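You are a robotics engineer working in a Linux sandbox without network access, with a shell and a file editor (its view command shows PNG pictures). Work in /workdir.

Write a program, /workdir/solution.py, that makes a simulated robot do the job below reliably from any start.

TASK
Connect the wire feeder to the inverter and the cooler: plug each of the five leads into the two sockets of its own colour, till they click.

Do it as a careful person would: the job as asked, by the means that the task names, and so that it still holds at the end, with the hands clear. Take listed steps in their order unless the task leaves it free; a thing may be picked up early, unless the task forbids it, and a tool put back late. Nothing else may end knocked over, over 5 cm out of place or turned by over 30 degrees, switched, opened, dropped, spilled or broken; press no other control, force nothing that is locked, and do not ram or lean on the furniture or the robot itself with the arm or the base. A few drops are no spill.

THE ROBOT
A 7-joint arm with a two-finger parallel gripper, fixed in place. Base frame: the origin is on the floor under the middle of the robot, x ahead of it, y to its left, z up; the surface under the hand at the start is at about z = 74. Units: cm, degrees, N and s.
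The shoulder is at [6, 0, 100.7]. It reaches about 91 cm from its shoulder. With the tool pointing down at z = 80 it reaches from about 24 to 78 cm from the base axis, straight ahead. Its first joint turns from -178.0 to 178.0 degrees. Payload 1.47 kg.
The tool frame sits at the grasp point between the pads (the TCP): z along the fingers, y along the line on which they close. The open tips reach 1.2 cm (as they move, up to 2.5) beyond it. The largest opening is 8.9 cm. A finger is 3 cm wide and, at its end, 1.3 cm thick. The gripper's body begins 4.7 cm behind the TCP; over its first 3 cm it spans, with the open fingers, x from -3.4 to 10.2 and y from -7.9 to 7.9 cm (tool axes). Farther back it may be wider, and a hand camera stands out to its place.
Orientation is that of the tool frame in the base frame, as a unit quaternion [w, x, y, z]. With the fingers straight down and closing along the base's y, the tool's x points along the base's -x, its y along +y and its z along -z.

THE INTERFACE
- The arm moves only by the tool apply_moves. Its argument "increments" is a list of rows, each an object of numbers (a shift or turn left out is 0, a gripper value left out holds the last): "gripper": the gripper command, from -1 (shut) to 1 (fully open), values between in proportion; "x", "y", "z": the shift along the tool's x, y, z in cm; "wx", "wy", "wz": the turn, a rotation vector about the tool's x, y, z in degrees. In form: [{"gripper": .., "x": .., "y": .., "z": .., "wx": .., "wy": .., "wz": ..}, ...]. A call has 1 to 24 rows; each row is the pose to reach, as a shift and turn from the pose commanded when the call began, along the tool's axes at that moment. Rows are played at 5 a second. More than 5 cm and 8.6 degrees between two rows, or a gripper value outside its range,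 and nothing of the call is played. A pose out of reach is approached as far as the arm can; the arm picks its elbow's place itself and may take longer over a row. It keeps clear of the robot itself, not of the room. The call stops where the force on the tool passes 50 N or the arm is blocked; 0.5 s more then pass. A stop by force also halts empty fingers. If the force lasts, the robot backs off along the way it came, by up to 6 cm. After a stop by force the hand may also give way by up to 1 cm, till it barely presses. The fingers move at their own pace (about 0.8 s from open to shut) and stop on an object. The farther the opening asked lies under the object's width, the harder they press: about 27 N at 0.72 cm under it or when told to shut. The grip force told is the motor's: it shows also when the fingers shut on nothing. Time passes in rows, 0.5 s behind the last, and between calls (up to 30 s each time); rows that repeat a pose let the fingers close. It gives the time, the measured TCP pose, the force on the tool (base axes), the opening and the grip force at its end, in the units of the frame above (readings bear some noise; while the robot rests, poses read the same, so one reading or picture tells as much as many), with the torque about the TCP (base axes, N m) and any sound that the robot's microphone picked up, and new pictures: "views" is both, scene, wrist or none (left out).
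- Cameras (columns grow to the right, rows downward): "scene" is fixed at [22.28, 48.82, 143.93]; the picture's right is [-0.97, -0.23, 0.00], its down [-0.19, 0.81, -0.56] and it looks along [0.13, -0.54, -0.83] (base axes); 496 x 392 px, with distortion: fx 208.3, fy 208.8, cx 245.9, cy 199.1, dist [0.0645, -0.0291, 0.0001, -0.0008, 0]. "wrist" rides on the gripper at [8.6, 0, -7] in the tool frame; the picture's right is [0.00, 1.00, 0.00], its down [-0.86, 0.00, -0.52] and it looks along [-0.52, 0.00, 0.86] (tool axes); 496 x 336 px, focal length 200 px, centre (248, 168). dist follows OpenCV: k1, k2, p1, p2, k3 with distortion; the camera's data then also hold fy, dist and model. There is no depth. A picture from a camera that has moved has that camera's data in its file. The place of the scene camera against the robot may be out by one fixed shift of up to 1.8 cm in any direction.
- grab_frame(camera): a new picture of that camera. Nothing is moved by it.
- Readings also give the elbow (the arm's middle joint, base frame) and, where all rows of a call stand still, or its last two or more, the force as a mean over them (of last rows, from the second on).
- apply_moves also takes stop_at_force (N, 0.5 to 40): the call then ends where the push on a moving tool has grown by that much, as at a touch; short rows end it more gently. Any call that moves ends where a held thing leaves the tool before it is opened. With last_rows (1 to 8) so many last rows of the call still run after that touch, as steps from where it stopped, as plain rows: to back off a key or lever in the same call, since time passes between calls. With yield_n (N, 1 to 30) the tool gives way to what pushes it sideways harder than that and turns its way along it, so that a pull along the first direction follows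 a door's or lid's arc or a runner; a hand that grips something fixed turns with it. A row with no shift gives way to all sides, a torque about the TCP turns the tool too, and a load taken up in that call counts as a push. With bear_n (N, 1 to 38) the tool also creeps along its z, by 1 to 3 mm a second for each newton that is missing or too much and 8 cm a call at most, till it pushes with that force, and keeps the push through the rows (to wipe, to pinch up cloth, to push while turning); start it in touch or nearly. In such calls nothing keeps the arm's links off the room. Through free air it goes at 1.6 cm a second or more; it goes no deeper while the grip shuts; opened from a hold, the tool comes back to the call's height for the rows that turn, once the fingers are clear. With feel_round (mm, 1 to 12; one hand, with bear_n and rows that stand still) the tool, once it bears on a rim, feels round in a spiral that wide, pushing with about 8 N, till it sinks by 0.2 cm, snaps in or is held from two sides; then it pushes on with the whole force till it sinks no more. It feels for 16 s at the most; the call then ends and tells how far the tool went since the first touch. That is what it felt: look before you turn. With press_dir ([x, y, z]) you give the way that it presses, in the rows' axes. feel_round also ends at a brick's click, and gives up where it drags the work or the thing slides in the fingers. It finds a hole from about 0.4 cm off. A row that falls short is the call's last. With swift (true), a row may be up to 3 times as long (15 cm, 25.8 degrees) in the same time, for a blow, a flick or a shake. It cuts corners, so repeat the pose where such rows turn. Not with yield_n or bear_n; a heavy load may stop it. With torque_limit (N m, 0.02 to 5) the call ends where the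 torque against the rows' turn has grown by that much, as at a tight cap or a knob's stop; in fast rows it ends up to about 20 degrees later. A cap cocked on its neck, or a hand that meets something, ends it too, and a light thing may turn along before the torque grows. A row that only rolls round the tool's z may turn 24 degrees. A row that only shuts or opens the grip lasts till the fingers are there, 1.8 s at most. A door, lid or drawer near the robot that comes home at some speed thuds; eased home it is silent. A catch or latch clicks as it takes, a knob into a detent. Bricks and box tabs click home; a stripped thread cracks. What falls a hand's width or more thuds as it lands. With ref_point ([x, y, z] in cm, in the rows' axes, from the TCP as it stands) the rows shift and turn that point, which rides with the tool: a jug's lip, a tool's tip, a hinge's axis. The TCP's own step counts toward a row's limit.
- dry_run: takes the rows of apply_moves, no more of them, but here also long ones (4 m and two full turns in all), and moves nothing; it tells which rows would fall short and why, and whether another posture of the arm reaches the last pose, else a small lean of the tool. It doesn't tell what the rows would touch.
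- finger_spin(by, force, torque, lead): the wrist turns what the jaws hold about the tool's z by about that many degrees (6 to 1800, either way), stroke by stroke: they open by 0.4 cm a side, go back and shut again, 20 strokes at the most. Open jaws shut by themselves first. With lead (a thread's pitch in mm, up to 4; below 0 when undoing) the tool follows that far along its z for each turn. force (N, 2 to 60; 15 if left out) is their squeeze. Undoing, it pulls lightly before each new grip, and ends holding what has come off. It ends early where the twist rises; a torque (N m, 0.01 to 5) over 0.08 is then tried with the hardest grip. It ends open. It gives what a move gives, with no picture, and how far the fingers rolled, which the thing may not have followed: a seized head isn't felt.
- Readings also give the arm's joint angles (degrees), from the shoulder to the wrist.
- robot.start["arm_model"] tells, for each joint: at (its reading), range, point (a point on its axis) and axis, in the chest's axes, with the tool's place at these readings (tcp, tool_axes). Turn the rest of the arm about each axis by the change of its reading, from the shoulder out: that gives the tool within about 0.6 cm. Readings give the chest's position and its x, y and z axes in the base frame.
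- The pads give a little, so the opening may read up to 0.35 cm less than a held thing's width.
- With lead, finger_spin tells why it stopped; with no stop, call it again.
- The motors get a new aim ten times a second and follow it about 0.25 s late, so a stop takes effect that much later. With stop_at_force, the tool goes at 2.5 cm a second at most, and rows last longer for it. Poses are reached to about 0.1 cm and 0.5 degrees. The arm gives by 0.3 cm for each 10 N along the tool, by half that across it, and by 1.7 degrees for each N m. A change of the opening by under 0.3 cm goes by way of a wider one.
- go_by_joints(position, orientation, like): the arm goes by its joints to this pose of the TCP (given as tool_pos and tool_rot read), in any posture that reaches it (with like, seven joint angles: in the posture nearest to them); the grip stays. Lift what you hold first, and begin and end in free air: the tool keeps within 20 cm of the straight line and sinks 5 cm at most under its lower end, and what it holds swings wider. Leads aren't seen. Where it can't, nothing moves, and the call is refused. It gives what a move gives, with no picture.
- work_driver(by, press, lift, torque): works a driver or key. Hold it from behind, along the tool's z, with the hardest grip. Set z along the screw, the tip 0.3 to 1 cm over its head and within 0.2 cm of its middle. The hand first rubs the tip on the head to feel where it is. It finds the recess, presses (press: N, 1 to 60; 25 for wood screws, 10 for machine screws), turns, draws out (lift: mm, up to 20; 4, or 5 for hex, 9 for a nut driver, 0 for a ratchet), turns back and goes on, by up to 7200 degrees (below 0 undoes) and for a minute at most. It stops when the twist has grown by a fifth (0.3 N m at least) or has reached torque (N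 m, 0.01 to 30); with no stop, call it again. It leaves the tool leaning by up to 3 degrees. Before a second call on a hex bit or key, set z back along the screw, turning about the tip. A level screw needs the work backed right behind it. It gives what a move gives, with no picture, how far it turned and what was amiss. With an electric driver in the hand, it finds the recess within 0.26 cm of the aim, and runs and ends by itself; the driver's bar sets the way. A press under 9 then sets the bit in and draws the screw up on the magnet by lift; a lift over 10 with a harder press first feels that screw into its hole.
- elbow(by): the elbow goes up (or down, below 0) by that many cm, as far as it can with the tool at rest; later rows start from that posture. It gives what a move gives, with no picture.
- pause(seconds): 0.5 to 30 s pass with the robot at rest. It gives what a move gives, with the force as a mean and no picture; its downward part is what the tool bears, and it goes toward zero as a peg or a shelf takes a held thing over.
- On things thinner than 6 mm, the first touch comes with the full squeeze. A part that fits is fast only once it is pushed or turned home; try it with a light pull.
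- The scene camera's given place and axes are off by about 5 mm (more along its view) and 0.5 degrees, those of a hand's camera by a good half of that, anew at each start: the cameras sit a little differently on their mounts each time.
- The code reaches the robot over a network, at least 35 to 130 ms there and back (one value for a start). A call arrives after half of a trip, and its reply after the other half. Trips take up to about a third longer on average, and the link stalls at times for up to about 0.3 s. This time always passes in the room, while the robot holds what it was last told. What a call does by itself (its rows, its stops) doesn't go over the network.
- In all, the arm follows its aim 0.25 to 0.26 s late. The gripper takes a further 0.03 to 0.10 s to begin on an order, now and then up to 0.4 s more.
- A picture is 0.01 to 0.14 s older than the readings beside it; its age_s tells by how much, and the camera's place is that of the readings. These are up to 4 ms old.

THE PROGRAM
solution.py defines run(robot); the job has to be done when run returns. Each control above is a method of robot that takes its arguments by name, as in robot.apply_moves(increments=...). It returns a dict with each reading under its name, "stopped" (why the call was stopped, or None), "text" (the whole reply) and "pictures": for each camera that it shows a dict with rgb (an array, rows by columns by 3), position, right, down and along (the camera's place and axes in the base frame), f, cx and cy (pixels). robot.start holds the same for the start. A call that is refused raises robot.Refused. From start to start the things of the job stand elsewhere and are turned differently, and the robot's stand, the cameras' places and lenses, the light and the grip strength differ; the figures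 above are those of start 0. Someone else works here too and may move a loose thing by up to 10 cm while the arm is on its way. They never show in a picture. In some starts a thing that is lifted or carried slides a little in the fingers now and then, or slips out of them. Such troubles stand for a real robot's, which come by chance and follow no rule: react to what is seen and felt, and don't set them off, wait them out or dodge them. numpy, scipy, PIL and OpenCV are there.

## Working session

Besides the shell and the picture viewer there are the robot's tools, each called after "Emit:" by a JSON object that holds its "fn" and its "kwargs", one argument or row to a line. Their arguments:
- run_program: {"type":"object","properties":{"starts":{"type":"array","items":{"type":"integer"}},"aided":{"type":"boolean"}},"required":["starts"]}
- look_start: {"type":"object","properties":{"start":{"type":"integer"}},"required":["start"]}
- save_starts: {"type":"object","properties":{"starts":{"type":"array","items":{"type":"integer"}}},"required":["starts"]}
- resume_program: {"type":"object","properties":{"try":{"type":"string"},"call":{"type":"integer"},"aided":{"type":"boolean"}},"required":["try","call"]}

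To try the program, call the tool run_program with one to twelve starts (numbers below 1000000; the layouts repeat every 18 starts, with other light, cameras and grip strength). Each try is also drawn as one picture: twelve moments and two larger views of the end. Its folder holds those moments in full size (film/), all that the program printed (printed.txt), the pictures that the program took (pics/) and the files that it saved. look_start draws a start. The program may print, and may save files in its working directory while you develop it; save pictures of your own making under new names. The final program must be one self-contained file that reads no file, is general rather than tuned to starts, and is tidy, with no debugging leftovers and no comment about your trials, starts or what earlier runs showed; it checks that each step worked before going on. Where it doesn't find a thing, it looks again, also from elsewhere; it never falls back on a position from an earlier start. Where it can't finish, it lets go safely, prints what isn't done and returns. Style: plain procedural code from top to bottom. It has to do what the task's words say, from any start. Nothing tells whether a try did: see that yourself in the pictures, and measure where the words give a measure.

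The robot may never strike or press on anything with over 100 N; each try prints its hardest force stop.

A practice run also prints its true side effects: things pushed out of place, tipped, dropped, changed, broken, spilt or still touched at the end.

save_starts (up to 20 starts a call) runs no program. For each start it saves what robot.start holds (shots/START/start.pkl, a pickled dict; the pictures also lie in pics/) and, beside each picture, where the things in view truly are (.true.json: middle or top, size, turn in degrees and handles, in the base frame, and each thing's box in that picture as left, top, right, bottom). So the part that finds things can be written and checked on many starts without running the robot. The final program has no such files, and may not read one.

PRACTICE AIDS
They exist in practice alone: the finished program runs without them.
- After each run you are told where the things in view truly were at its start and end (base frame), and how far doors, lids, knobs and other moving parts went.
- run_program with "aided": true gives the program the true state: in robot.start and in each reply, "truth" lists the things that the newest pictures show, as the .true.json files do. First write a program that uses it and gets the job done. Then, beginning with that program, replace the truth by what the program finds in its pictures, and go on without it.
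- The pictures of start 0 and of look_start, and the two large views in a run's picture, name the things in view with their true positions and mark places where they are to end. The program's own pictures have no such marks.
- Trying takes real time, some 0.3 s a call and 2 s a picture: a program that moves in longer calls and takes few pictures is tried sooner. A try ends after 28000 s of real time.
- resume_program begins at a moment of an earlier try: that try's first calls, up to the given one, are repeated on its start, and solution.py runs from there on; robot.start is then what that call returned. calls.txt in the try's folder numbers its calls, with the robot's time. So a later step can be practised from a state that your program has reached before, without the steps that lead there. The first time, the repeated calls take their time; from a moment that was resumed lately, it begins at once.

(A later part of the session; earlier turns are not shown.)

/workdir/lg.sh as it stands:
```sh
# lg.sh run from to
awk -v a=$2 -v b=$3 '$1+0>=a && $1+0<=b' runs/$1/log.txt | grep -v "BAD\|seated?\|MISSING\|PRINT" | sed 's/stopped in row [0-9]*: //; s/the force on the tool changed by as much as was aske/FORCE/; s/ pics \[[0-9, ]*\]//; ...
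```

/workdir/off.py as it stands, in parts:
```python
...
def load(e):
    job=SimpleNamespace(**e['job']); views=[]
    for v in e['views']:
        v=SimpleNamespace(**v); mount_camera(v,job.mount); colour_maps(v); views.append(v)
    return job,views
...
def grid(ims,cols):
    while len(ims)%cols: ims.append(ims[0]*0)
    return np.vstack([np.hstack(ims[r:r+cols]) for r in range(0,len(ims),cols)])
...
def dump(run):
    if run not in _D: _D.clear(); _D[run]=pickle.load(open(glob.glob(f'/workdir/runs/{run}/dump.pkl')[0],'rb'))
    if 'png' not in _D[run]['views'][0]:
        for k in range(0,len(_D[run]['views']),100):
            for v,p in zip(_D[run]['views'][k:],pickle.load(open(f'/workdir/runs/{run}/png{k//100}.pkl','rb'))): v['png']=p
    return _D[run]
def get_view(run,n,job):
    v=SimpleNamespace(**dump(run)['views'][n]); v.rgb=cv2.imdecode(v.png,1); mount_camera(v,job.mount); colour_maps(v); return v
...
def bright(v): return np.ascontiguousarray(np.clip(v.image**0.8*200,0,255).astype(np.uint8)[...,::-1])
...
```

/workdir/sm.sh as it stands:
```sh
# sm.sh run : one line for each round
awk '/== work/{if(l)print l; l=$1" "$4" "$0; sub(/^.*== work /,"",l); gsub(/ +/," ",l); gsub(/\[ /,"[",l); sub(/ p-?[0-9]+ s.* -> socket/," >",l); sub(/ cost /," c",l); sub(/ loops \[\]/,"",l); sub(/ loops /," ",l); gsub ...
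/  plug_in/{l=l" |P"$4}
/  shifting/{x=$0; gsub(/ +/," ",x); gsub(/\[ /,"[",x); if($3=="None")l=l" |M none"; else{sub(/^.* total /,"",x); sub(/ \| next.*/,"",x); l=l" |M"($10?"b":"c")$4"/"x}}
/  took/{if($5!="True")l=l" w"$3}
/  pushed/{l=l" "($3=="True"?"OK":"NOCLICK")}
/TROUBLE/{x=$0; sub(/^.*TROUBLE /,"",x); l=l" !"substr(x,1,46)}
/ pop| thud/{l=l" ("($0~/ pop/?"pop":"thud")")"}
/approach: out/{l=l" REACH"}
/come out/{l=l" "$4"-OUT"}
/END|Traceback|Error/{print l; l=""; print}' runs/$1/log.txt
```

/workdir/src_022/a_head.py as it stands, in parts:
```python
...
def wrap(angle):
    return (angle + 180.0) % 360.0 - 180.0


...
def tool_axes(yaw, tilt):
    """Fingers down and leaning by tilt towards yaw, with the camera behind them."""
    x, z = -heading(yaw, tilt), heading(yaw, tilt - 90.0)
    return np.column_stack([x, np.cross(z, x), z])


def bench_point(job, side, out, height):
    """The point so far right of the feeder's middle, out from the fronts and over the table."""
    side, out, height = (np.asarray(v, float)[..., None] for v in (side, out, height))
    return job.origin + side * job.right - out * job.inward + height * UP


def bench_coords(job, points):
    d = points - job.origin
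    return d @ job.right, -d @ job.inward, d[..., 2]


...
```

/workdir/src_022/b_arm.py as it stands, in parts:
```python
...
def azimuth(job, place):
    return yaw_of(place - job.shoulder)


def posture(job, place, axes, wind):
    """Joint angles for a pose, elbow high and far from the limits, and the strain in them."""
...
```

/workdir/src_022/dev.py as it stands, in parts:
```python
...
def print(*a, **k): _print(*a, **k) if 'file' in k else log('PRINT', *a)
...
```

```bash
cd /workdir; for s in 309 311 314 313; do echo "#### $s"; sh sm.sh 022_start$s | cut -c1-170; done; grep -n "50 N\|force on the tool passed\|passed" runs/022_start312/log.txt | head; grep -c "" runs/022_start312/calls.txt; for s in 306 307 308 310 312 315 316 317; do echo "## $s: $(sh sm.sh 022_start$s | wc -l) rounds"; sh sm.sh 022_start$s | grep '!\|HOIST\|pop\|thud\|REACH\|OUT\|DRAW' | cut -c1-170; done
```

```text
#### 309
48 yellow [-22.5 14.8 0.9] y3 > 4 c0.1 [black]  |Mb0.0/2.3 to [-24. 22.3 0.9] y7
138 black [-15.9 11.7 1.1] y-15 > 0 c0.0  |P0.4 OK
236 black [-13.8 12.2 1.1] y-60 > 3 c0.7  |P1.0 OK
324 blue [27.5 14.6 1. ] y-51 > 6 c12.0 [green, red, yellow]  |Mc3.8/6.4 to [32.2 20.5 1.1] y-51 w0.62
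408 red [-1.8 13.9 0.8] y-7 > 7 c12.0 [green, yellow]  |Mb0.0/0.3 to [-1.8 18.4 0.8] y0
469 green [12.8 21.1 0.8] y28 > 2 c0.9  |P1.1 OK
553 red [0.9 17.2 0.8] y12 > 9 c7.1  |P0.2 OK
629 green [10.3 12.2 2.2] y-74 > 5 c12.0  |Mc4.4/9.2 to [1.3 9.2 2.2] y-62 w0.6
712 green [-5.2 6.4 0.9] y-36 > 5 c1.5  |P1.5 OK
811 red [7. 10.1 0.8] y61 > 7 c12.0 [blue, yellow] TRAP |Mb2.0/6.1 to [4. 17.7 0.8] y81
883 blue [28.5 10.7 4.4] y-102 > 6 c2.4 [red, yellow]  |Mb0.9/5.0 to [31.6 15.2 0.8] y-24
989 blue [31.6 15.4 2.2] y-58 > 6 c12.0  |Mc4.0/6.7 to [27.1 16.9 2.2] y-58 w0.59
1100 yellow [-27. 18.8 0.9] y12 > 4 c19.0  |Mc3.3/4.9 to [-19.5 23.4 0.9] y12 w0.84
1210 blue [27.9 15.4 0.8] y-51 > 6 c12.0 [red, yellow] TRAP |Mb0.5/3.6 to [21.9 22.9 0.8] y-51
1309 red [20.8 31.2 0.9] y133 > 7 c12.0  |Mc4.8/25.8 to [32. 24.2 0.9] y-143 w0.6
1401 red [23.5 31.7 1. ] y154 > 7 c12.0  |Mb2.6/8.5 to [14.6 21.2 0.8] y74 !no grip: the fingers stopped 0.0 cm short and 
1499 red [23.5 32. 1.2] y153 > 7 c12.0  |Mb2.4/8.8 to [10.2 21.5 0.8] y73 !no grip: the fingers stopped -0.1 cm short and
1596 yellow [-19.1 22.9 0.9] y1 > 4 c7.4  |P0.8 OK
1696 yellow [-25.2 20.3 0.9] y89 > 1 c11.2  |Mb1.0/5.6 to [-25.2 23.3 0.9] y97
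1780 yellow [-24.8 23.2 0.9] y98 > 1 c2.3  |P1.8 OK
1879 red [24.1 31.8 0.9] y156 > 7 c12.0  |Mb3.9/10.6 to [6.1 21.6 0.8] y73 !no grip: the fingers stopped -0.0 cm short and
1976 red [24.6 31.7 0.8] y157 > 7 c12.0  |Mb2.4/9.4 to [12.4 17.2 0.8] y72 !no grip: the fingers stopped 0.1 cm short and 
2073 blue [21.5 22.4 0.8] y-45 > 6 c12.0  |Mc3.7/5.4 to [18.5 19.5 0.8] y-45 w0.91
2130 blue [18.5 19.5 0.9] y-43 > 6 c0.0  |P0.1 OK
2219 blue [22.7 20.9 0.9] y-91 > 8 c12.0  |Mb0.0/4.7 to [21.2 8.9 0.8] y-53
2322 blue [21.3 9. 0.9] y-49 > 8 c0.2  |P0.2 OK
2391 red [27.8 1. 3.4] y-11 > 7 c12.0  |Mc3.5/17.4 to [32.3 8.5 3.4] y-34 !it is no longer where it was
2432 red [28.1 0.9 3. ] y-15 > 7 c12.0  |M none !the hand can't get at it
2524 red [24.7 31.9 0.8] y157 > 7 c12.0  |Mb3.5/10.7 to [17.2 24.4 0.8] y87 !no grip: the fingers stopped -0.0 cm short and
2624 red DRAW 9 w0.61
2695 red [2.2 17. 0.8] y75 > 7 c0.2  |P0.0 OK
2768.9 END plugged [0, 1, 2, 3, 4, 5, 6, 7, 8, 9]
#### 311
49 yellow [-31.9 5. 1. ] y16 > 4 c0.1 [black]  |Mb1.5/4.3 to [-30.5 17. 0.9] y2
125 black [-17.1 14.5 1.1] y-19 > 0 c0.0  |P0.0 OK
210 black [-13.1 14.8 1.1] y-71 > 3 c1.2  |P1.2 OK
309 red [-0.5 12.3 0.8] y20 > 7 c11.9 [blue, green, yellow]  |Mb0.0/0.1 to [1. 15.4 0.8] y0
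368 green [13.1 11.9 0.8] y19 > 2 c0.7  |P1.2 OK
460 blue [11.9 16.8 0.8] y-34 > 8 c0.0  |P0.0 OK
541 green [2.5 4.7 0.9] y-41 > 5 c0.7 [blue, red, yellow]  |Mb1.4/4.8 to [1. 7.8 0.8] y-45
617 blue [-6.8 12.9 1.3] y76 > 6 c5.3  |P4.4 w1.78 !the grip is poor
694 blue [1.7 12.2 0.8] y63 > 6 c0.0  |P0.0 OK
761 green [-4.4 6.6 1. ] y-37 > 5 c0.9  |P1.1 OK
831 red HOIST |Mc4.7/11.0 to [22. 15. 1.1] y41 w0.65
967 yellow [-30.2 16.5 0.9] y0 > 4 c7.4  |P0.9 OK
1057 yellow [-25.4 15.4 1. ] y73 > 1 c12.0 TRAP |Mc4.5/10.0 to [-23.8 24.5 0.9] y100 w0.52
1123 yellow [-24. 22.6 0.9] y95 > 1 c2.4  |P0.9 OK
1195 red [20.3 16.4 0.8] y60 > 9 c22.9  |Mc12.1/14.9 to [27.7 9.2 0.8] y50 w0.55
1269 red [29.5 7.4 0.9] y29 > 7 c0.6  |P5.0 OK
1352 red [19. 16.4 1.4] y-109 > 9 c12.0  |Mb0.1/5.6 to [1.2 22.6 0.8] y-39
1443 red [2.2 21.9 1.2] y46 > 9 c0.0  |P0.0 OK
1520.9 END plugged [0, 1, 2, 3, 4, 5, 6, 7, 8, 9]
#### 314
45 black [-13.8 10.7 1.1] y17 > 0 c2.4 [yellow]  |Mb0.3/2.1 to [-1.9 9.2 1.1] y0
135 black [-7.3 10. 1.1] y34 > 3 c13.2 [yellow]  |Mb0.0/2.0 to [3.2 8.5 1.1] y0
226 yellow [-25. 10.2 0.9] y28 > 1 c0.3  |P0.0 REACH |P2.5 OK
319 yellow [-17.9 3.9 1. ] y-12 > 4 c0.4  |P0.4 OK
414 black [8.6 10.6 1.4] y-45 > 0 c13.1  |Mc4.4/7.9 to [-3.4 15.1 1.5] y-45 w0.72
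514 green [12.2 8.6 0.8] y-33 > 2 c8.0 [black, blue, red]  |Mc3.6/6.1 to [3.2 13.1 0.8] y-33 w0.59
596 green [9.5 15.8 0.8] y-34 > 5 c19.9 [black, blue, red]  |Mb0.0/0.7 to [6.5 18.9 0.8] y-8
681 blue [20.8 18. 0.8] y-7 > 6 c0.0  |P0.0 OK
761 blue [22.8 15.7 0.8] y-73 > 8 c4.2  |P4.2 OK
872 black [-3.4 15.4 1.4] y-45 > 0 c14.7  |Mc4.5/7.8 to [-12.4 22.9 1.4] y-45 w0.73
988 green [2.3 16.9 0.8] y-22 > 2 c0.0  |P0.0 OK
1093 green [-2.7 14.9 1. ] y-55 > 5 c1.9  |P2.6 OK
1183 black [-14.5 20.3 1.4] y-19 > 0 c18.8 TRAP |M none !the hand can't get at it
1216 black [-14.4 20.1 1.4] y-20 > 0 c18.8 TRAP |M none !the hand can't get at it
1250 black [-14.5 20.3 1.4] y-19 > 0 c18.8 TRAP |M none !the hand can't get at it
1278 red [-13.4 24.1 0.8] y49 > 9 c18.2 TRAP |Mc3.8/5.7 to [-8.9 24.1 0.8] y48 w0.59
1338 red [-7.1 21.7 0.8] y21 > 9 c6.2  |P0.0 OK
1419 black HOIST |Mc8.3/20.4 to [-22.4 21.6 0.4] y69 w0.73
1553 red [9.8 19.1 0.9] y84 > 7 c12.0 TRAP |Mc4.5/9.6 to [9.8 23.6 0.8] y98 w0.64
1631 red [9.7 21.4 0.8] y91 > 7 c5.3  |P5.5 OK
1715 black [-23.1 26.8 1.1] y113 > 0 c10.3  |P4.3 OK
1850 black DRAW 0 w0.72
1934 black DRAW 0 w0.78
2013 black DRAW 0 w0.73
2084 black [-37.6 27.4 1.2] y132 > 3 c1.7  |P5.2 OK
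2167.0 END plugged [0, 1, 2, 3, 4, 5, 6, 7, 8, 9]
#### 313
53 black [-19. 6.1 1.1] y-31 > 0 c2.6 [yellow]  |Mb2.7/5.7 to [-16. 22.6 1.1] y-6
157 red [-3.3 7.2 0.8] y2 > 7 c12.0 [black, blue, green, yellow]  |Mb0.0/3.7 to [10.2 23.8 0.8] y0
251 yellow [-26.9 12.8 0.9] y-10 > 4 c1.6  |P1.2 OK
354 yellow [-27.7 11.3 0.9] y60 > 1 c1.3  |P1.4 OK
452 green [14. 20.5 0.9] y-6 > 2 c9.0 [black, blue]  |Mc3.2/5.2 to [21.5 22. 0.9] y-6 w0.95
530 blue [25.8 6.7 0.8] y8 > 6 c0.0  |P0.0 OK
618 blue [18.1 6.7 0.9] y-33 > 8 c0.0  |P0.0 OK
695 black [-11.8 19.6 1.1] y-18 > 0 c18.8 TRAP |Mc3.4/5.3 to [-20.8 21.1 1.1] y-18 w0.68
777 green [15.2 22. 0.9] y6 > 2 c0.9  |P0.9 OK
858 red HOIST |Mc5.7/17.5 to [23.7 14.3 1.1] y-36 w0.69 (thud)
1002 green [-6.8 6.2 0.9] y-30 > 5 c12.0 TRAP |Mb11.0/19.5 to [-0.8 10.7 0.9] y-50 !no grip: the fingers stopped 1.8 cm short and 
1087 green [-6.8 6.2 0.9] y-30 > 5 c12.0 TRAP |Mc11.6/20.8 to [2.2 13.7 0.9] y-60 !no grip: the fingers stopped 0.7 cm short and 
1176 green [-7.2 5.4 0.9] y-26 > 5 c12.0 TRAP |Mc9.7/20.0 to [-2.7 14.4 0.9] y-57 w0.62
1274 green [-4.9 9. 0.9] y-40 > 5 c12.0  |P12.7 !the lead is held back on the way
1362 red [25.2 17. 0.9] y-71 > 7 c2.0  |P1.9 OK
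1454 red [23.3 6.7 1. ] y-32 > 9 c12.0  |Mc5.3/7.1 to [26.3 9.7 1. ] y-45 w0.6
1518 red [24.6 6.5 1.2] y-40 > 9 c2.6  |P2.9 OK
1597 green [-3.8 7.4 0.9] y-40 > 5 c10.7  |P9.9 (pop) OK yellow-OUT
1694 black [-18. 20.7 1.1] y0 > 3 c23.8 [yellow] TRAP |Mc3.4/4.9 to [-12. 23.8 1.1] y0 w0.71
1777 yellow [-12.8 3.6 1.3] y25 > 4 c0.3  |P0.2 OK
1846 black [-20.1 23.3 1.1] y5 > 0 c6.4  |P0.0 OK
1934 black [-13.4 19. 1.2] y-84 > 3 c12.0 TRAP |Mc4.2/8.9 to [-19.5 22. 1.1] y-97 w0.73
2015 black [-16. 19.3 1.2] y-84 > 3 c12.0 TRAP |P4.5 OK
2106.9 END plugged [0, 1, 2, 3, 4, 5, 6, 7, 8, 9]
97: 992.7      . stopped in row 1: the force on the tool passed its limit at 50 N (the    [-20.8  23.3   2.6] F [-0.1, 0.9, -2.9] w 0.72
759
## 306: 18 rounds
807 green [0.6 25.4 1. ] y-105 > 5 c2.5  |P3.2 w1.68 !the grip is poor
## 307: 17 rounds
832 red HOIST |Mc5.5/15.7 to [32.5 13.9 1.1] y-43 w0.7
## 308: 24 rounds
1419 red [-4.9 17.4 0.9] y35 > 9 c18.9 [green]  |Mb1.3/2.3 to [-0.4 21.9 0.8] y10 !it slipped out of the fingers
1540 red [-4.2 13.6 0.8] y14 > 9 c19.3 [green]  |Mb0.8/1.7 to [1.8 18.1 0.8] y0 !it slipped out of the fingers
1592 red [-4.5 13.3 0.8] y17 > 9 c19.3  |P9.3 (thud) OK
## 310: 20 rounds
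707 blue [20.8 11.2 0.9] y-52 > 8 c0.0  |P0.0 REACH |Mb0.0/1.5 to [20.8 8.2 0.8] y-44
## 312: 17 rounds
125 red [-7. 8.2 0.8] y13 > 7 c12.0 [black, blue, green, yellow]  |Mb0.0/2.9 to [-1. 20.2 0.8] y0 !it slipped out of the fingers
301 yellow [-23.9 7.1 1. ] y42 > 1 c1.2  |P1.2 REACH |P2.6 OK
## 315: 23 rounds
1012 green HOIST |Mc4.5/13.8 to [6.2 17.8 1.3] y-48 w0.72
1531 yellow [-26.9 20.9 0.9] y-1 > 4 c8.4  |P1.8 !it slipped out of the fingers
## 316: 22 rounds
1289 red [32.5 5.6 1.6] y133 > 7 c12.0  |M none !the hand can't get at it
1311 red [32.4 5.7 1.6] y134 > 7 c12.0  |M none !the hand can't get at it
1334 red [32.4 5.6 1.7] y134 > 7 c12.0  |M none !the hand can't get at it
1358 red [32.4 5.6 1.7] y133 > 7 c12.0  |M none !the hand can't get at it
## 317: 16 rounds
```

```bash
cd /workdir && cat ends.py; ls runs/022_start311/film
```

```text
from off import *
ims=[]
for run in sys.argv[1:]:
    D=dump(run); e=[s for s in D['scenes'] if len(s['views'])==4][-1]; job=SimpleNamespace(**e['job'])
    vs=[get_view(run,n,job) for n in e['views'][1:3]]
    vs.sort(key=lambda v:-bench_coords(job,v.place)[0])
    im=np.hstack([bright(v)[:250] for v in vs]); cv2.putText(im,run,(5,15),0,.5,(0,255,255),1); ims.append(im)
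cv2.imwrite('tmp/a.png',grid(ims,2))
00_0s.png
01_39s.png
02_89s.png
03_139s.png
04_202s.png
05_315s.png
06_517s.png
07_717s.png
08_958s.png
09_1135s.png
10_1329s.png
11_1521s.png
```

```bash
cd /workdir && cat > endv.py <<'EOF'
# endv.py run... -> last pictures (socket check) of each run
from off import *
ims=[]
for run in sys.argv[1:]:
    D=dump(run); job=SimpleNamespace(**D['job']); n=len(D['views'])
    vs=[get_view(run,k,job) for k in range(n-5,n)]
    vs.sort(key=lambda v:-bench_coords(job,v.place)[0])
    vs=vs[::-1][0::2]
    im=np.hstack([bright(v) for v in vs]); cv2.putText(im,run,(5,15),0,.5,(0,255,255),1); ims.append(im)
cv2.imwrite('tmp/a.png',grid(ims,1))
EOF
OMP_NUM_THREADS=1 python endv.py 022_start311 022_start314 022_start309 022_start313; sh lg.sh 022_start312 940 1030; sh lg.sh 022_start313 858 1002;  sh lg.sh 022_start308 1592 1680
```

```text
 940.5 scene 20 plugged [0, 1, 2, 4, 5, 6, 8]
 940.5 == work black [-12.9 18.6 1.2] y-82 p0 s0.78 f0.88 n19 -> socket 3 cost 12.0 loops [] TRAP
 953.2 scene 21 plugged [0, 1, 2, 4, 5, 6, 8]
 953.2 black [-12.9 18.6 1.2] y-82 p1 s0.93 f0.87 n19 
 953.2 shifting cost 4.3 wind -1 open 2.1 body 0 roll None at [-20.8 19.9 2.6] back 8.0 total 8.4 to [-12.9 24.6 1.2] y-101 | next ['8c', '8c', '9c', 
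 982.0 took 0.72 firm False lean -1 short -0.03
 982.0 lay at [-20.8 23.3 2.6]
 986.3 . FORCE [-20.9 23.4 2.6] F [-0.1, 0.0, 3.0] w 0.72
 988.4 . FORCE [-20.9 23.4 2.6] F [0.7, 1.1, 0.5] w 0.72
 990.9 . FORCE [-20.9 23.3 2.6] F [2.5, -0.6, 2.1] w 0.76
 992.7 . the force on the tool passed its limit at 50 N (the [-20.8 23.3 2.6] F [-0.1, 0.9, -2.9] w 0.72
1026.7 scene 22 plugged [0, 1, 2, 4, 5, 6, 8]
1026.7 == work black [-13.4 22.6 1.2] y-96 p2 s1.15 f0.90 n19 -> socket 3 cost 0.4 loops [] 
 858.1 scene 18 plugged [1, 2, 4, 6, 8]
 858.1 == work red HOIST
 885.4 scene 19 plugged [1, 2, 4, 6, 8]
 885.4 red [ 0.4 17.6 1.1] y-78 p-7 s0.87 f0.83 n19 
 885.4 red [-1. 15.5 0.9] y-44 p-1 s0.83 f0.81 n19 
 885.4 shifting cost 5.7 wind -1 open 2.0 body 0 roll None at [-11.3 26.4 2.6] back 15.0 total 17.5 to [23.7 14.3 1.1] y-36 | next ['18c', '18c', '18c
 917.8 took 0.69 firm False lean 0 short 0.41
 917.8 lay at [15. 26.5 2.9]
 948.5 . None thud [27.3 12.4 35.1] F [0.4, -0.3, -0.6] w 0.59
 967.2 . FORCE [15.1 26.4 5.5] F [0.2, -0.4, 5.1] w 0.59
1592.7 scene 40 plugged [0, 1, 2, 3, 4, 6, 8]
1592.7 == work red [-4.5 13.3 0.8] y17 p0 s0.96 f0.95 n17 -> socket 9 cost 19.3 loops [] 
1602.3 scene 41 plugged [0, 1, 2, 3, 4, 6, 8]
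1602.3 red [-4.5 13.3 0.8] y17 p-0 s0.95 f0.94 n17 
1602.3 red [-13. 17.4 0.8] y30 p0 s0.88 f0.94 n13 
1602.3 plug_in cost 9.3 wind 1 open 2.8 body 1 roll 0.0 at [-4.4 14.4 3. ] back 0.2
1619.3 took 1.69 firm True lean 21 short -0.08
1636.5 . None thud [26.6 7.5 10.1] F [0.5, -0.4, -0.4] w 1.64
1643.2 pushed True tip err [0.03, 1.49, -0.01]
1665.0 scene 42 plugged [0, 1, 2, 3, 4, 6, 8, 9]
1665.0 == work green [-3.4 11.2 0.8] y-54 p-0 s1.04 f0.90 n18 -> socket 5 cost 4.1 loops [] 
1675.2 scene 43 plugged [0, 1, 2, 3, 4, 6, 8, 9]
1675.2 green [-3.5 11.2 0.8] y-55 p-0 s1.05 f0.93 n18 
1675.2 plug_in cost 4.1 wind 1 open 4.5 body 1 roll 0.0 at [-3.9 12.3 3. ] back 0.2
```

View /workdir/tmp/a.png

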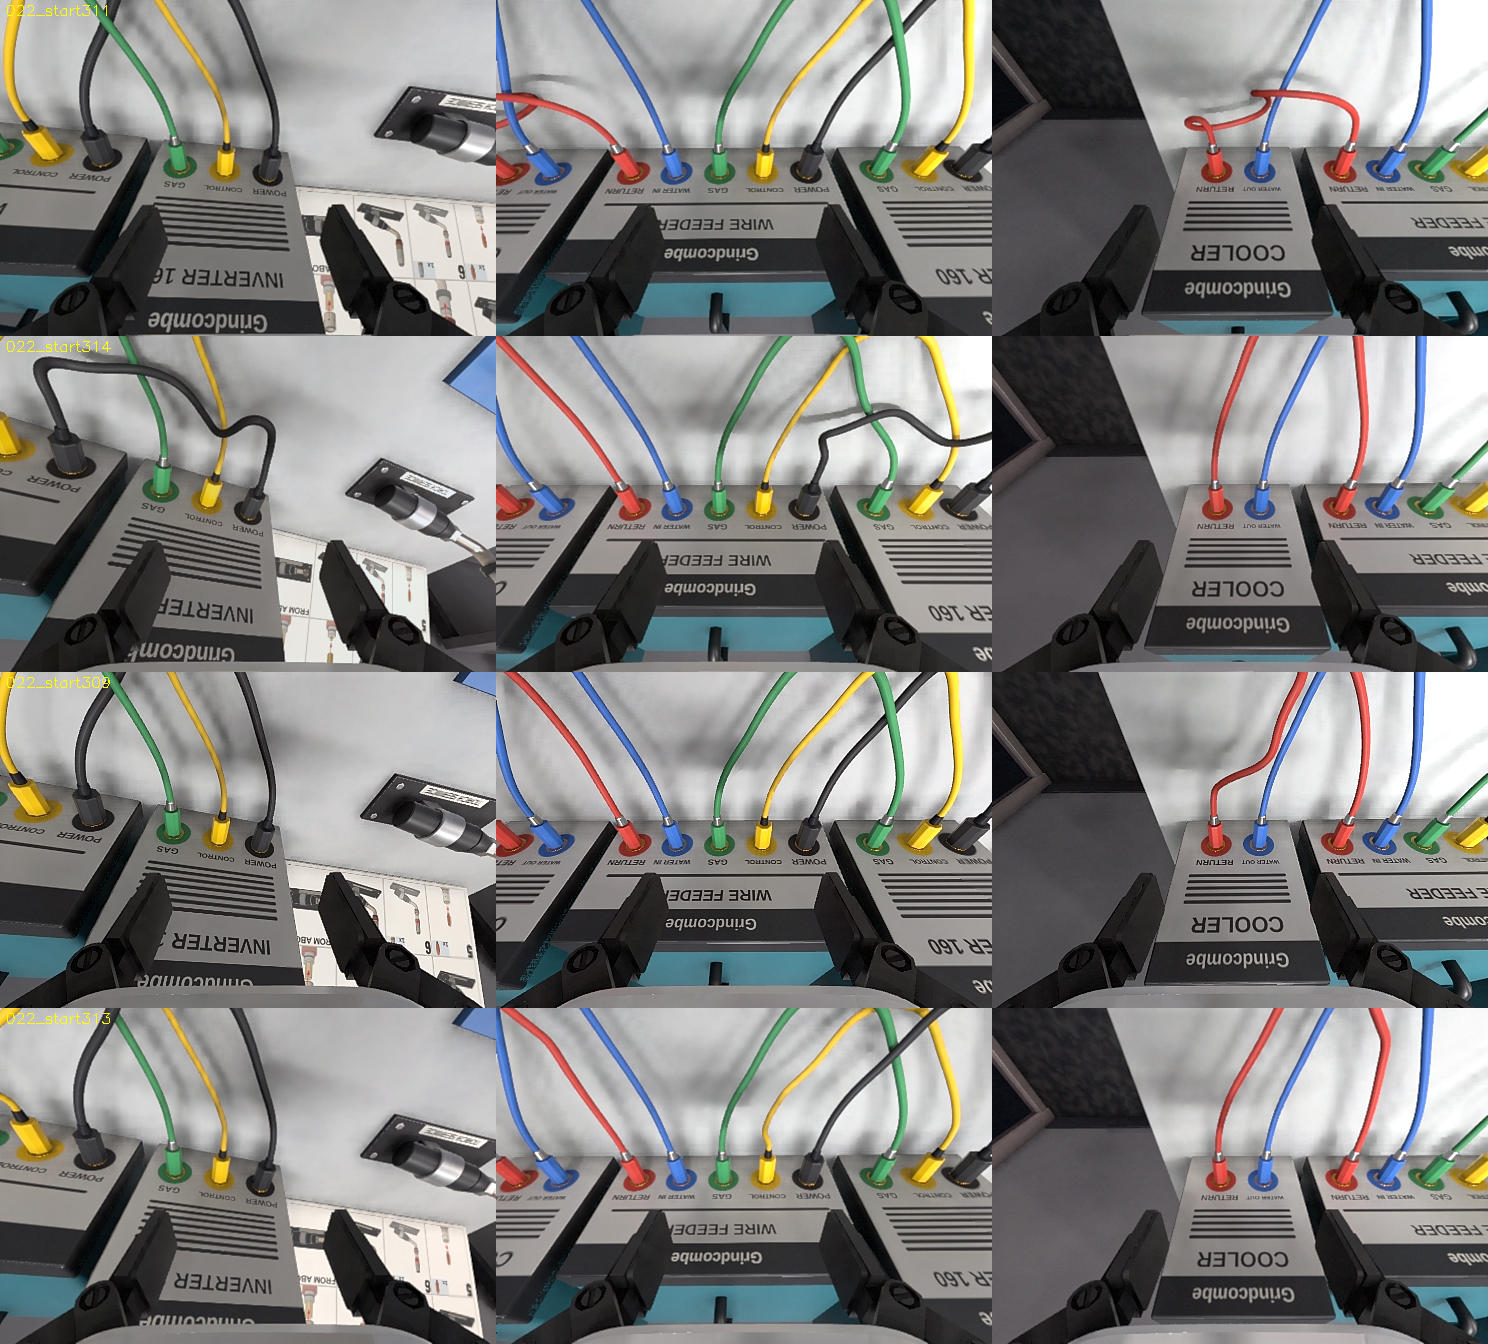

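```bash
cd /workdir && awk '{t=$2+0} 1' runs/022_start312/calls.txt | grep -n " 9[789][0-9]\.[0-9]\| 9[789][0-9] " | cut -c1-260 | head -40; python - <<'EOF'
import pickle,numpy as np
D=pickle.load(open('runs/022_start312/dump.pkl','rb'))
for t in D['track']:
    if 975<t[0]<1003: print(t)
EOF
grep -l "50 N" runs/*/log.txt | head -30; grep -h "50 N" runs/0[12]*/log.txt | cut -c1-170
```

```text
502:502 972.6 s apply_moves
503:503 972.6 s dry_run
504:504 973.5 s apply_moves
505:505 974.3 s apply_moves
506:506 976.0 s apply_moves
507:507 979.9 s apply_moves
508:508 981.1 s apply_moves
509:509 982.0 s apply_moves
510:510 983.0 s apply_moves
511:511 984.8 s apply_moves
512:512 986.3 s apply_moves
513:513 987.5 s apply_moves
514:514 988.4 s apply_moves
515:515 990.3 s apply_moves
516:516 990.9 s apply_moves
517:517 992.1 s apply_moves
518:518 992.7 s apply_moves
519:519 993.6 s apply_moves
520:520 994.6 s apply_moves
521:521 996.5 s apply_moves
522:522 998.2 s apply_moves
523:523 999.4 s apply_moves
(976.0, [25.93, 42.84, 84.91], [72.1, 9.9, -7.2, 125.8, 1.8, 44.4, -85.0], [0.7, 0.7, -0.4], 2.06)
(979.9, [26.11, 42.62, 76.52], [70.1, 20.3, -5.2, 128.3, 3.5, 31.5, -86.5], [0.6, -0.7, 2.7], 2.06)
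(981.1, [26.06, 42.61, 76.5], [70.1, 20.3, -5.2, 128.4, 3.5, 31.4, -86.4], [0.2, 0.0, 2.5], 0.72)
(982.0, [26.06, 42.61, 76.5], [70.1, 20.3, -5.2, 128.4, 3.5, 31.4, -86.4], [1.1, 2.1, 2.7], 0.72)
(983.0, [26.03, 42.46, 77.5], [72.4, 18.7, -7.6, 128.6, 4.6, 32.9, -87.3], [-0.5, 0.1, -0.8], 0.72)
(984.8, [23.76, 40.33, 77.91], [76.4, 14.0, -9.9, 135.0, 4.9, 31.1, -67.2], [-0.6, 0.5, -1.7], 0.72)
(986.3, [23.46, 40.37, 76.5], [76.4, 16.2, -9.3, 135.0, 5.0, 29.3, -66.9], [-0.1, 0.0, 3.0], 0.72)
(987.5, [23.45, 40.36, 76.5], [76.4, 16.2, -9.3, 135.0, 5.0, 29.3, -66.9], [0.2, 0.3, 1.2], 0.72)
(988.4, [23.51, 40.4, 76.5], [76.5, 16.2, -9.4, 135.2, 4.7, 28.9, -66.6], [0.7, 1.1, 0.5], 0.72)
(990.3, [23.63, 40.47, 76.51], [76.1, 16.3, -9.2, 135.0, 5.1, 28.8, -67.2], [0.7, 0.9, 0.2], 0.72)
(990.9, [23.6, 40.46, 76.51], [76.1, 16.3, -9.2, 134.9, 5.0, 29.2, -67.2], [2.5, -0.6, 2.1], 0.76)
(992.1, [23.69, 40.41, 76.55], [75.9, 16.3, -9.1, 134.8, 5.1, 29.4, -67.5], [0.0, 0.1, 0.7], 0.76)
(992.7, [23.65, 40.41, 76.51], [76.0, 16.3, -9.2, 134.9, 5.1, 29.2, -67.3], [-0.1, 0.9, -2.9], 0.72)
(993.6, [23.63, 40.38, 76.66], [76.0, 16.0, -9.2, 135.0, 5.0, 29.4, -67.3], [-0.9, 0.9, -1.3], 0.69)
(994.6, [23.64, 40.41, 76.64], [76.0, 16.1, -9.1, 135.0, 5.1, 29.3, -67.3], [0.6, 1.3, 0.9], 0.69)
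(996.5, [23.64, 40.41, 76.77], [76.0, 15.8, -9.1, 135.0, 5.0, 29.5, -67.3], [1.3, 0.3, -0.2], 3.05)
(998.2, [23.64, 40.5, 79.54], [76.1, 11.8, -9.4, 134.5, 3.4, 34.0, -66.0], [-0.8, -1.1, 0.3], 3.05)
(999.4, [23.6, 40.5, 79.56], [76.1, 11.7, -9.4, 134.5, 3.3, 34.0, -66.0], [0.0, 0.1, 0.8], 6.04)
(1002.0, [23.67, 40.33, 85.01], [75.6, 4.4, -9.3, 132.8, 1.0, 42.9, -64.5], [-0.8, 1.2, -0.8], 6.04)
runs/011_start3/log.txt
runs/014_start9/log.txt
runs/016_start16/log.txt
runs/016_start9/log.txt
runs/020_start7/log.txt
runs/022_start312/log.txt
 817.1      . stopped in row 1: the force on the tool passed its limit at 50 N (the    [-6.7 19.   3.5] F [0.3, -0.9, -0.6] w 1.49
  78.6      . stopped in row 1: the force on the tool passed its limit at 50 N (the    [-23.2  24.1   2.6] F [-1.0, 0.6, -0.3] w 0.5
1695.9      . stopped in row 2: the force on the tool passed its limit at 50 N (the    [23.5 21.4  2.5] F [0.0, 0.0, 2.0] w 0.57
  80.2      . stopped in row 2: the force on the tool passed its limit at 50 N (the    [-23.2  24.    2.6] F [1.6, 0.8, 0.0] w 0.64
1300.2      . stopped in row 5: the force on the tool passed its limit at 50 N (the    [-14.   21.6   2.9] F [0.3, -0.6, 0.4] w 2.76
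 238.5      . stopped in row 1: the force on the tool passed its limit at 50 N (the    [13.1 14.6 23.7] F [0.0, 0.1, 1.7] w 0.76
 992.7      . stopped in row 1: the force on the tool passed its limit at 50 N (the    [-20.8  23.3   2.6] F [-0.1, 0.9, -2.9] w 0.72
```

```bash
cd /workdir && cat tl.py; OMP_NUM_THREADS=1 python tl.py 022_start309 553 629 811 883 989 1210 1309 1401 1499 2391 2524 2624 ; sh lg.sh 022_start309 1309 1500
```

```text
# tl.py run t... -> top views of the last survey scene at or before each time
from off import *
from multiprocessing import Pool
def one(a):
    run,t=a; S=dump(run)['scenes']; k=[i for i,e in enumerate(S) if len(e['colours'])==5 and e['clock']<=t+1][-1]
    job,views,cols,T=get_scene(run,k); sc=read_scene(job,views,COLOURS); im=top(job,sc,6)[:,30:]
    im=np.ascontiguousarray(im); cv2.putText(im,'%s:%d t%d'%(run[4:],k,t),(5,198),0,.4,(255,255,255),1); return im
A=[]
for a in sys.argv[1:]:
    if 'start' in a: run=a
    else: A.append((run,int(a)))
cv2.imwrite('tmp/a.png',grid(Pool(2).map(one,A,1),3))
1309.0 scene 31 plugged [0, 2, 3, 5, 9]
1309.0 == work red [20.8 31.2 0.9] y133 p3 s0.59 f0.50 n19 -> socket 7 cost 12.0 loops [] 
1323.2 scene 32 plugged [0, 2, 3, 5, 9]
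1323.2 red [21.5 31.7 0.9] y147 p2 s1.18 f0.66 n19 
1323.2 shifting cost 4.8 wind 1 open 2.0 body 0 roll None at [30.3 17.8 3.3] back 18.0 total 25.8 to [32. 24.2 0.9] y-143 | next ['27c', '27c', '28c',
1345.5 took 0.6 firm False lean -176 short -0.17
1345.5 lay at [22. 11.2 3.3]
1350.3 . FORCE [24.8 14.1 4. ] F [-4.7, -0.1, -0.9] w 0.6
1381.2 scene 33 plugged [0, 2, 3, 5, 9]
1401.1 scene 34 plugged [0, 2, 3, 5, 9]
1401.1 == work red [23.5 31.7 1. ] y154 p4 s0.52 f0.54 n19 -> socket 7 cost 12.0 loops [] 
1414.1 scene 35 plugged [0, 2, 3, 5, 9]
1414.1 red [23.6 31.7 0.8] y154 p0 s0.90 f0.59 n19 
1414.1 shifting cost 2.6 wind -1 open 3.5 body 1 roll None at [24.3 30.5 2.9] back 0.8 total 8.5 to [14.6 21.2 0.8] y74 | next ['21b', '26c', '26c', '
1457.2 !! TROUBLE no grip: the fingers stopped 0.0 cm short and 0.6 cm apart
1476.9 scene 36 plugged [0, 2, 3, 5, 9]
1499.3 scene 37 plugged [0, 2, 3, 5, 9]
1499.3 == work red [23.5 32. 1.2] y153 p10 s0.58 f0.45 n19 -> socket 7 cost 12.0 loops [] 
```

View /workdir/tmp/a.png

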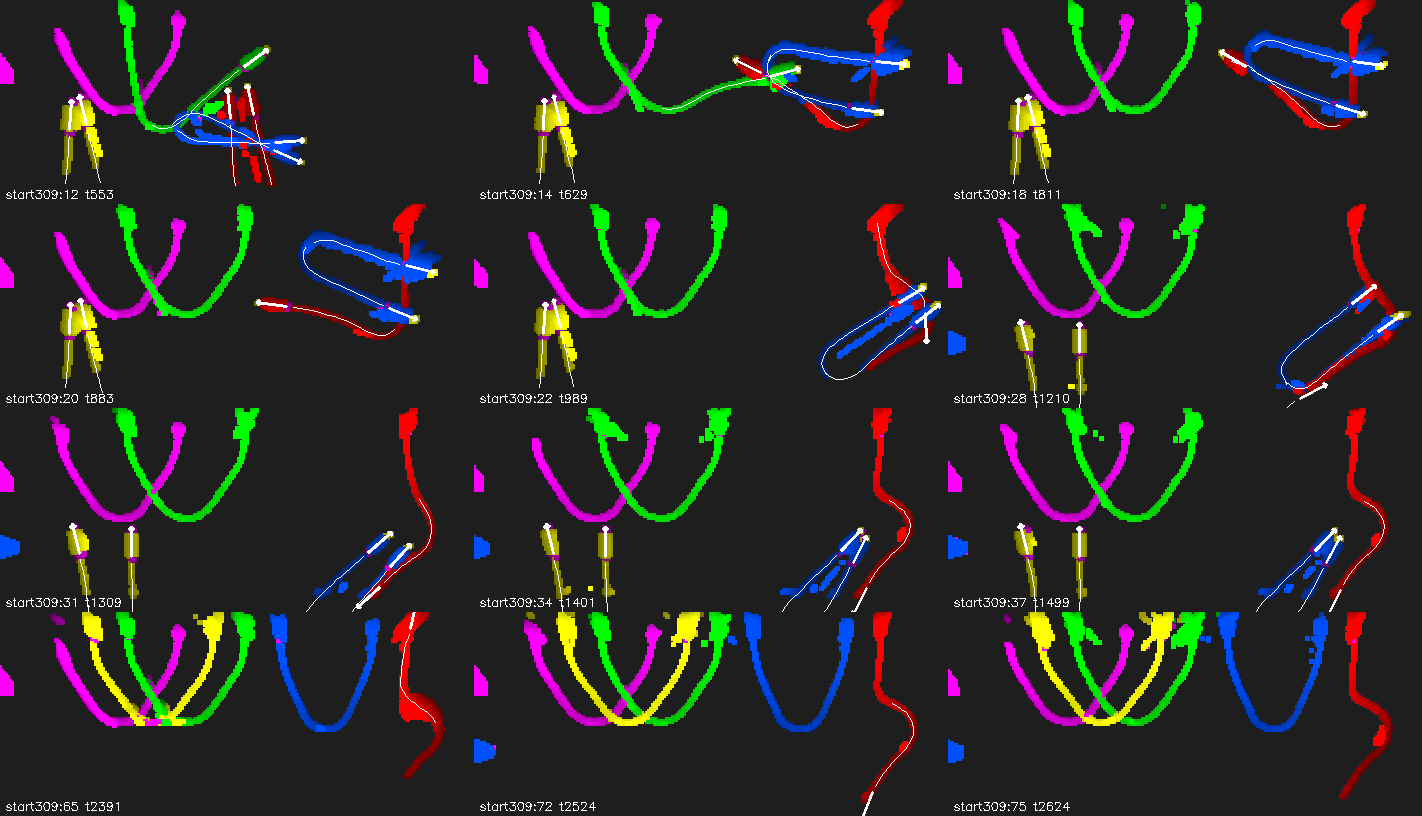

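```bash
cd /workdir && sh sm.sh 022_start316 | tail -11 | cut -c1-150; sh sm.sh 022_start308 | tail -13 | cut -c1-150; OMP_NUM_THREADS=1 python tl.py 022_start314 1183 1419 1553 1715 1850 2084 022_start316 1100 1200 1289 1400 022_start313 858 1002 1274 1597 022_start311 1195
```

```text
1002 red [-11.4 13.2 1.1] y3 > 9 c19.7 TRAP |Mc4.0/5.7 to [-0.9 17.7 1.1] y1 w0.66
1079 red [-1.4 17.5 1. ] y5 > 9 c19.2  |Mb3.9/4.6 to [3.1 13.1 0.8] y0
1162 red [3.3 13.2 0.8] y1 > 9 c15.7  |P6.3 OK
1233 red [30.5 3.5 4.3] y-39 > 7 c12.0  |Mc4.2/18.6 to [32. 8. 4.2] y-49 w0.58
1289 red [32.5 5.6 1.6] y133 > 7 c12.0  |M none !the hand can't get at it
1311 red [32.4 5.7 1.6] y134 > 7 c12.0  |M none !the hand can't get at it
1334 red [32.4 5.6 1.7] y134 > 7 c12.0  |M none !the hand can't get at it
1358 red [32.4 5.6 1.7] y133 > 7 c12.0  |M none !the hand can't get at it
1380 red [32.4 5.6 1.6] y133 > 7 c12.0  |Mc3.6/19.3 to [32.5 11.6 1.6] y-59 w0.94
1448 red [34.4 6.1 1.3] y-52 > 7 c0.6  |P0.7 OK
1542.3 END plugged [0, 1, 2, 3, 4, 5, 6, 7, 8, 9]
952 black [-13.4 10.8 1.2] y-57 > 3 c1.2  |P1.2 OK
1046 yellow [-15.8 19.1 0.9] y29 > 1 c12.0 TRAP |Mc3.4/6.9 to [-6.8 14.6 0.9] y29 w0.87
1114 yellow [-6.4 14.7 0.9] y16 > 1 c13.7  |Mc3.4/5.7 to [-9.4 20.7 0.9] y16 w0.49
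1182 yellow [-9.9 20.3 0.9] y24 > 1 c1.5  |P1.0 OK
1262 yellow [-6.6 14.6 0.9] y-70 > 4 c2.0  |P1.6 OK
1345 green [6.6 19.7 0.8] y18 > 2 c3.0  |P0.8 OK
1419 red [-4.9 17.4 0.9] y35 > 9 c18.9 [green]  |Mb1.3/2.3 to [-0.4 21.9 0.8] y10 !it slipped out of the fingers
1473 red [-5.6 16.6 0.8] y37 > 9 c18.9  |Mb2.0/2.5 to [-4.1 13.6 0.8] y12
1540 red [-4.2 13.6 0.8] y14 > 9 c19.3 [green]  |Mb0.8/1.7 to [1.8 18.1 0.8] y0 !it slipped out of the fingers
1592 red [-4.5 13.3 0.8] y17 > 9 c19.3  |P9.3 (thud) OK
1665 green [-3.4 11.2 0.8] y-54 > 5 c4.1  |P4.1 OK
1732 red [9.4 14.3 0.8] y68 > 7 c4.6  |P4.2 OK
1810.4 END plugged [0, 1, 2, 3, 4, 5, 6, 7, 8, 9]
```

View /workdir/tmp/a.png

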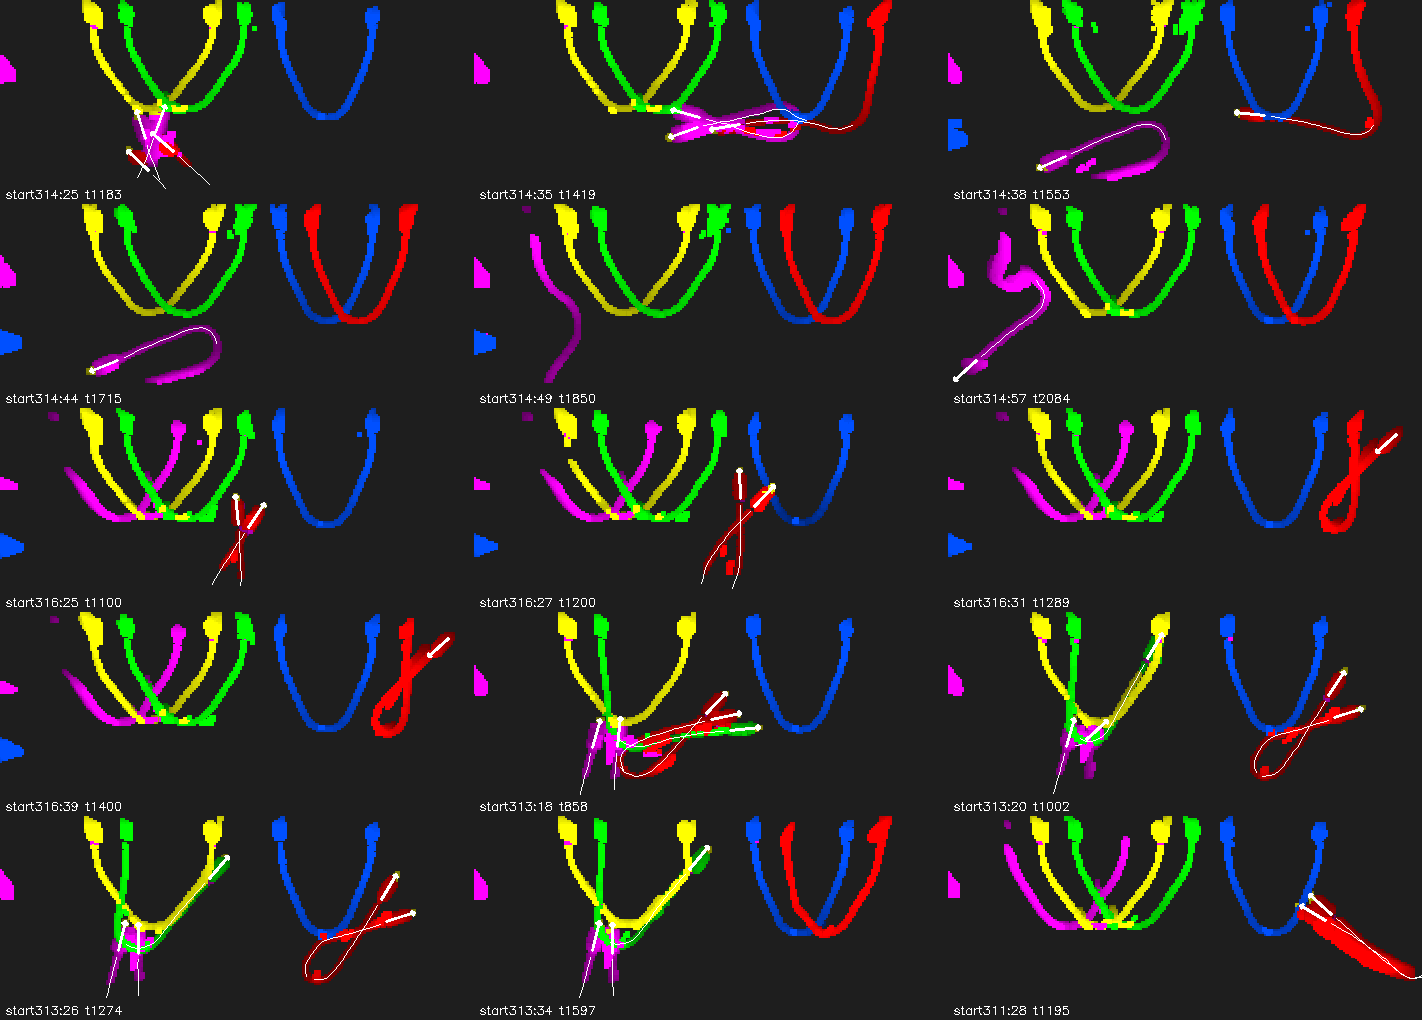

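```bash
cd /workdir && cat > tmp/p1.py <<'EOF'
from off import *
import os
for s in list(range(306,318)):
    job=SimpleNamespace(**pickle.load(open(f'runs/022_start{s}/dump.pkl','rb'))['job'])
    o=[]
    for side,out,h,tilt in [(-30,20,17,-22),(-15,20,17,-22),(0,20,17,-22),(14,20,17,-22),(27,20,17,-22),(-15,22,14,-25),(0,24,14,-15)]:
        place=bench_point(job,side,out,h); yaw=job.yaw+max(0,wrap(azimuth(job,place)-job.yaw))
        j,st=posture(job,place,tool_axes(yaw,tilt),1); o.append('%.0f'%st)
    print(s,np.array(bench_coords(job,job.shoulder)),job.table_depth,job.table_end,o)
print(job.arm['range'])
EOF
PYTHONPATH=. python tmp/p1.py; cat mkexp.py; cat tmp/hoist_exp.py | head -40
```

```text
from off import *
benches={}
for k in (11,14,4,3):
    D=dump('011_start%d'%k); job=SimpleNamespace(**D['job'])
    benches[k]=dict(origin=job.origin.tolist(),yaw=job.yaw,sockets=job.sockets.tolist())
src=''.join(open(f).read() for f in sorted(glob.glob('src/[a-g]_*.py')))
src+='''
B=%r
import sys,re
def run(robot):
    job = SimpleNamespace(robot=robot, arm=robot.start["arm_model"], chest=np.array(robot.start["chest position"]), mount=np.zeros(6), heard=[],failed_grasps=[],plugged=set())
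    job.shoulder = job.chest + job.arm["point"][0]
    take_reading(job, robot.start)
    T=[t for t in robot.start['truth'] if 'plug' in t['name']]
    b=B[KEY(T)]; set_bench(job,b['origin'],b['yaw']); job.sockets=np.array(b['sockets'])
    rng=np.random.default_rng(1); out=open('log.txt','w')
    scene=SimpleNamespace(matter=np.zeros((0,3)),labels=np.zeros(0))
    n=0
    while n<28:
        sock=int(rng.integers(10)); s=np.clip(SOCKETS[sock][1]+rng.uniform(-28,28),-33,31); o=rng.uniform(6,21); y=rng.uniform(-25,25)
        plug=SimpleNamespace(colour='red',centre=bench_point(job,s,o,0.84),direction=heading(job.yaw+y)); plug.cable=plug.centre-np.outer([3,5],plug.direction)
        g=best_plugging(job,scene,plug,sock)
        if g is None: continue
        n+=1
        held=holding(g,g.place,g.axes); front,axes=socket_pose(job,held,sock,-3.5,g.roll)
        hover=backed_off(job,g.place,g.axes); above=over_bench(job,hover,12,13)
        poses=[(hover,g.axes),(g.place,g.axes),lifted(job,g.place,g.axes,held),lifted(job,front,axes,held),socket_pose(job,held,sock,2.0,g.roll)]
        res=[]
        def test():
            t=robot.dry_run(increments=rows_along(job,poses,100,45))['text']
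            m=re.search(r'row (\\d+): (joint \\d|\\w+ \\w+ \\w+)',t)
            res.append('ok' if 'fall short' not in t else (m[1]+':'+m[2].replace('joint ','j') if m else t[:60])); return res[-1]=='ok'
        az=azimuth(job,above)
        for via in (0,1):
            rewind(job,az,g.wind)
            if via:
                p=job.shoulder+37*heading(az); p[2]=job.origin[2]+21
                move(job,p,tool_axes(az+25*g.wind,0)@turn([0,0,0]) if 0 else turn(18*heading(az+90))@tool_axes(az+25*g.wind,0))
                j2=job.reply['joint angles'][1]
            move(job,above,g.axes)
            test()
            try:
                take_reading(job,robot.elbow(by=-3)); test()
            except robot.Refused: res.append('ref')
        print('r %%2.0f az %%3.0f wt %%3.0f | az %%3.0f wt %%3.0f w %%2d j2 %%3.0f'%%(np.linalg.norm((g.place-job.shoulder)[:2]),az,g.wind*wrap(yaw_of(g.axes[:,1])-90-azimuth(job,g.place)),azimuth(job,front),g.wind*wrap(job.yaw-azimuth(job,front)),g.wind,j2),*res,file=out,flush=True)
''' % benches
keys={k:np.mean([t['centre'] for t in dump('011_start%d'%k)['views'][0]['truth'] if 'plug' in t['name']],0).tolist() for k in benches}
src+='\nKEYS=%r\ndef KEY(T):\n    m=np.mean([t["centre"] for t in T],0); return min(KEYS,key=lambda k:np.linalg.norm(m-KEYS[k]))\n'%keys
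open('solution.py','w').write(src); print(keys)

def _fa(r, job, place, axes, force):
    if HO[0] and 0.3 < job.reply['grip_width'] < 1.5 and 79 < job.place[2] < 92:
        p = job.robot.grab_frame(camera='scene')
        cv2.imwrite('h%02d.png' % HO[1], p['pictures']['scene']['rgb'][..., ::-1]); HO[1] += 1
HO = [0, 0]
wrap_fn('feel_along', _fa)
def _ld(job, m):
    g = m.grasp; R = m.axes @ g.axes.T
    log('   ahead %.0f' % wrap(yaw_of(m.ahead) - job.yaw), 'back', g.back, 'predicted', bc(m.place + R @ (g.plug.centre - g.place)), 'y%.0f' % wrap(yaw_of(R @ g.plug.direction) - job.yaw))
wrap_fn('lay_down', before=_ld)
def connect_leads(job):
    HO[0] = 1; last = None
    for count, colour in enumerate(['red', 'black', 'green', 'yellow', 'blue', None]):
        scene = survey(job, count)
        if last:
            for p in scene.plugs[last]: log('   landed', pl(p))
        last = colour
        if colour and scene.plugs[colour]:
            try:
                untangle(job, scene, colour)
            except Trouble as t:
                log('!! TROUBLE', t)Traceback (most recent call last):
  File "/workdir/tmp/p1.py", line 1, in <module>
    from off import *
  File "/workdir/off.py", line 2, in <module>
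    for f in sorted(glob.glob('/workdir/src/[a-z]_*.py')): exec(compile(open(f).read(),f,'exec'))
                                                           ~~~~^^^^^^^^^^^^^^^^^^^^^^^^^^^^^^^^^^
  File "/workdir/src/a_head.py", line 9, in <module>
    import cv2
ModuleNotFoundError: No module named 'cv2'
```

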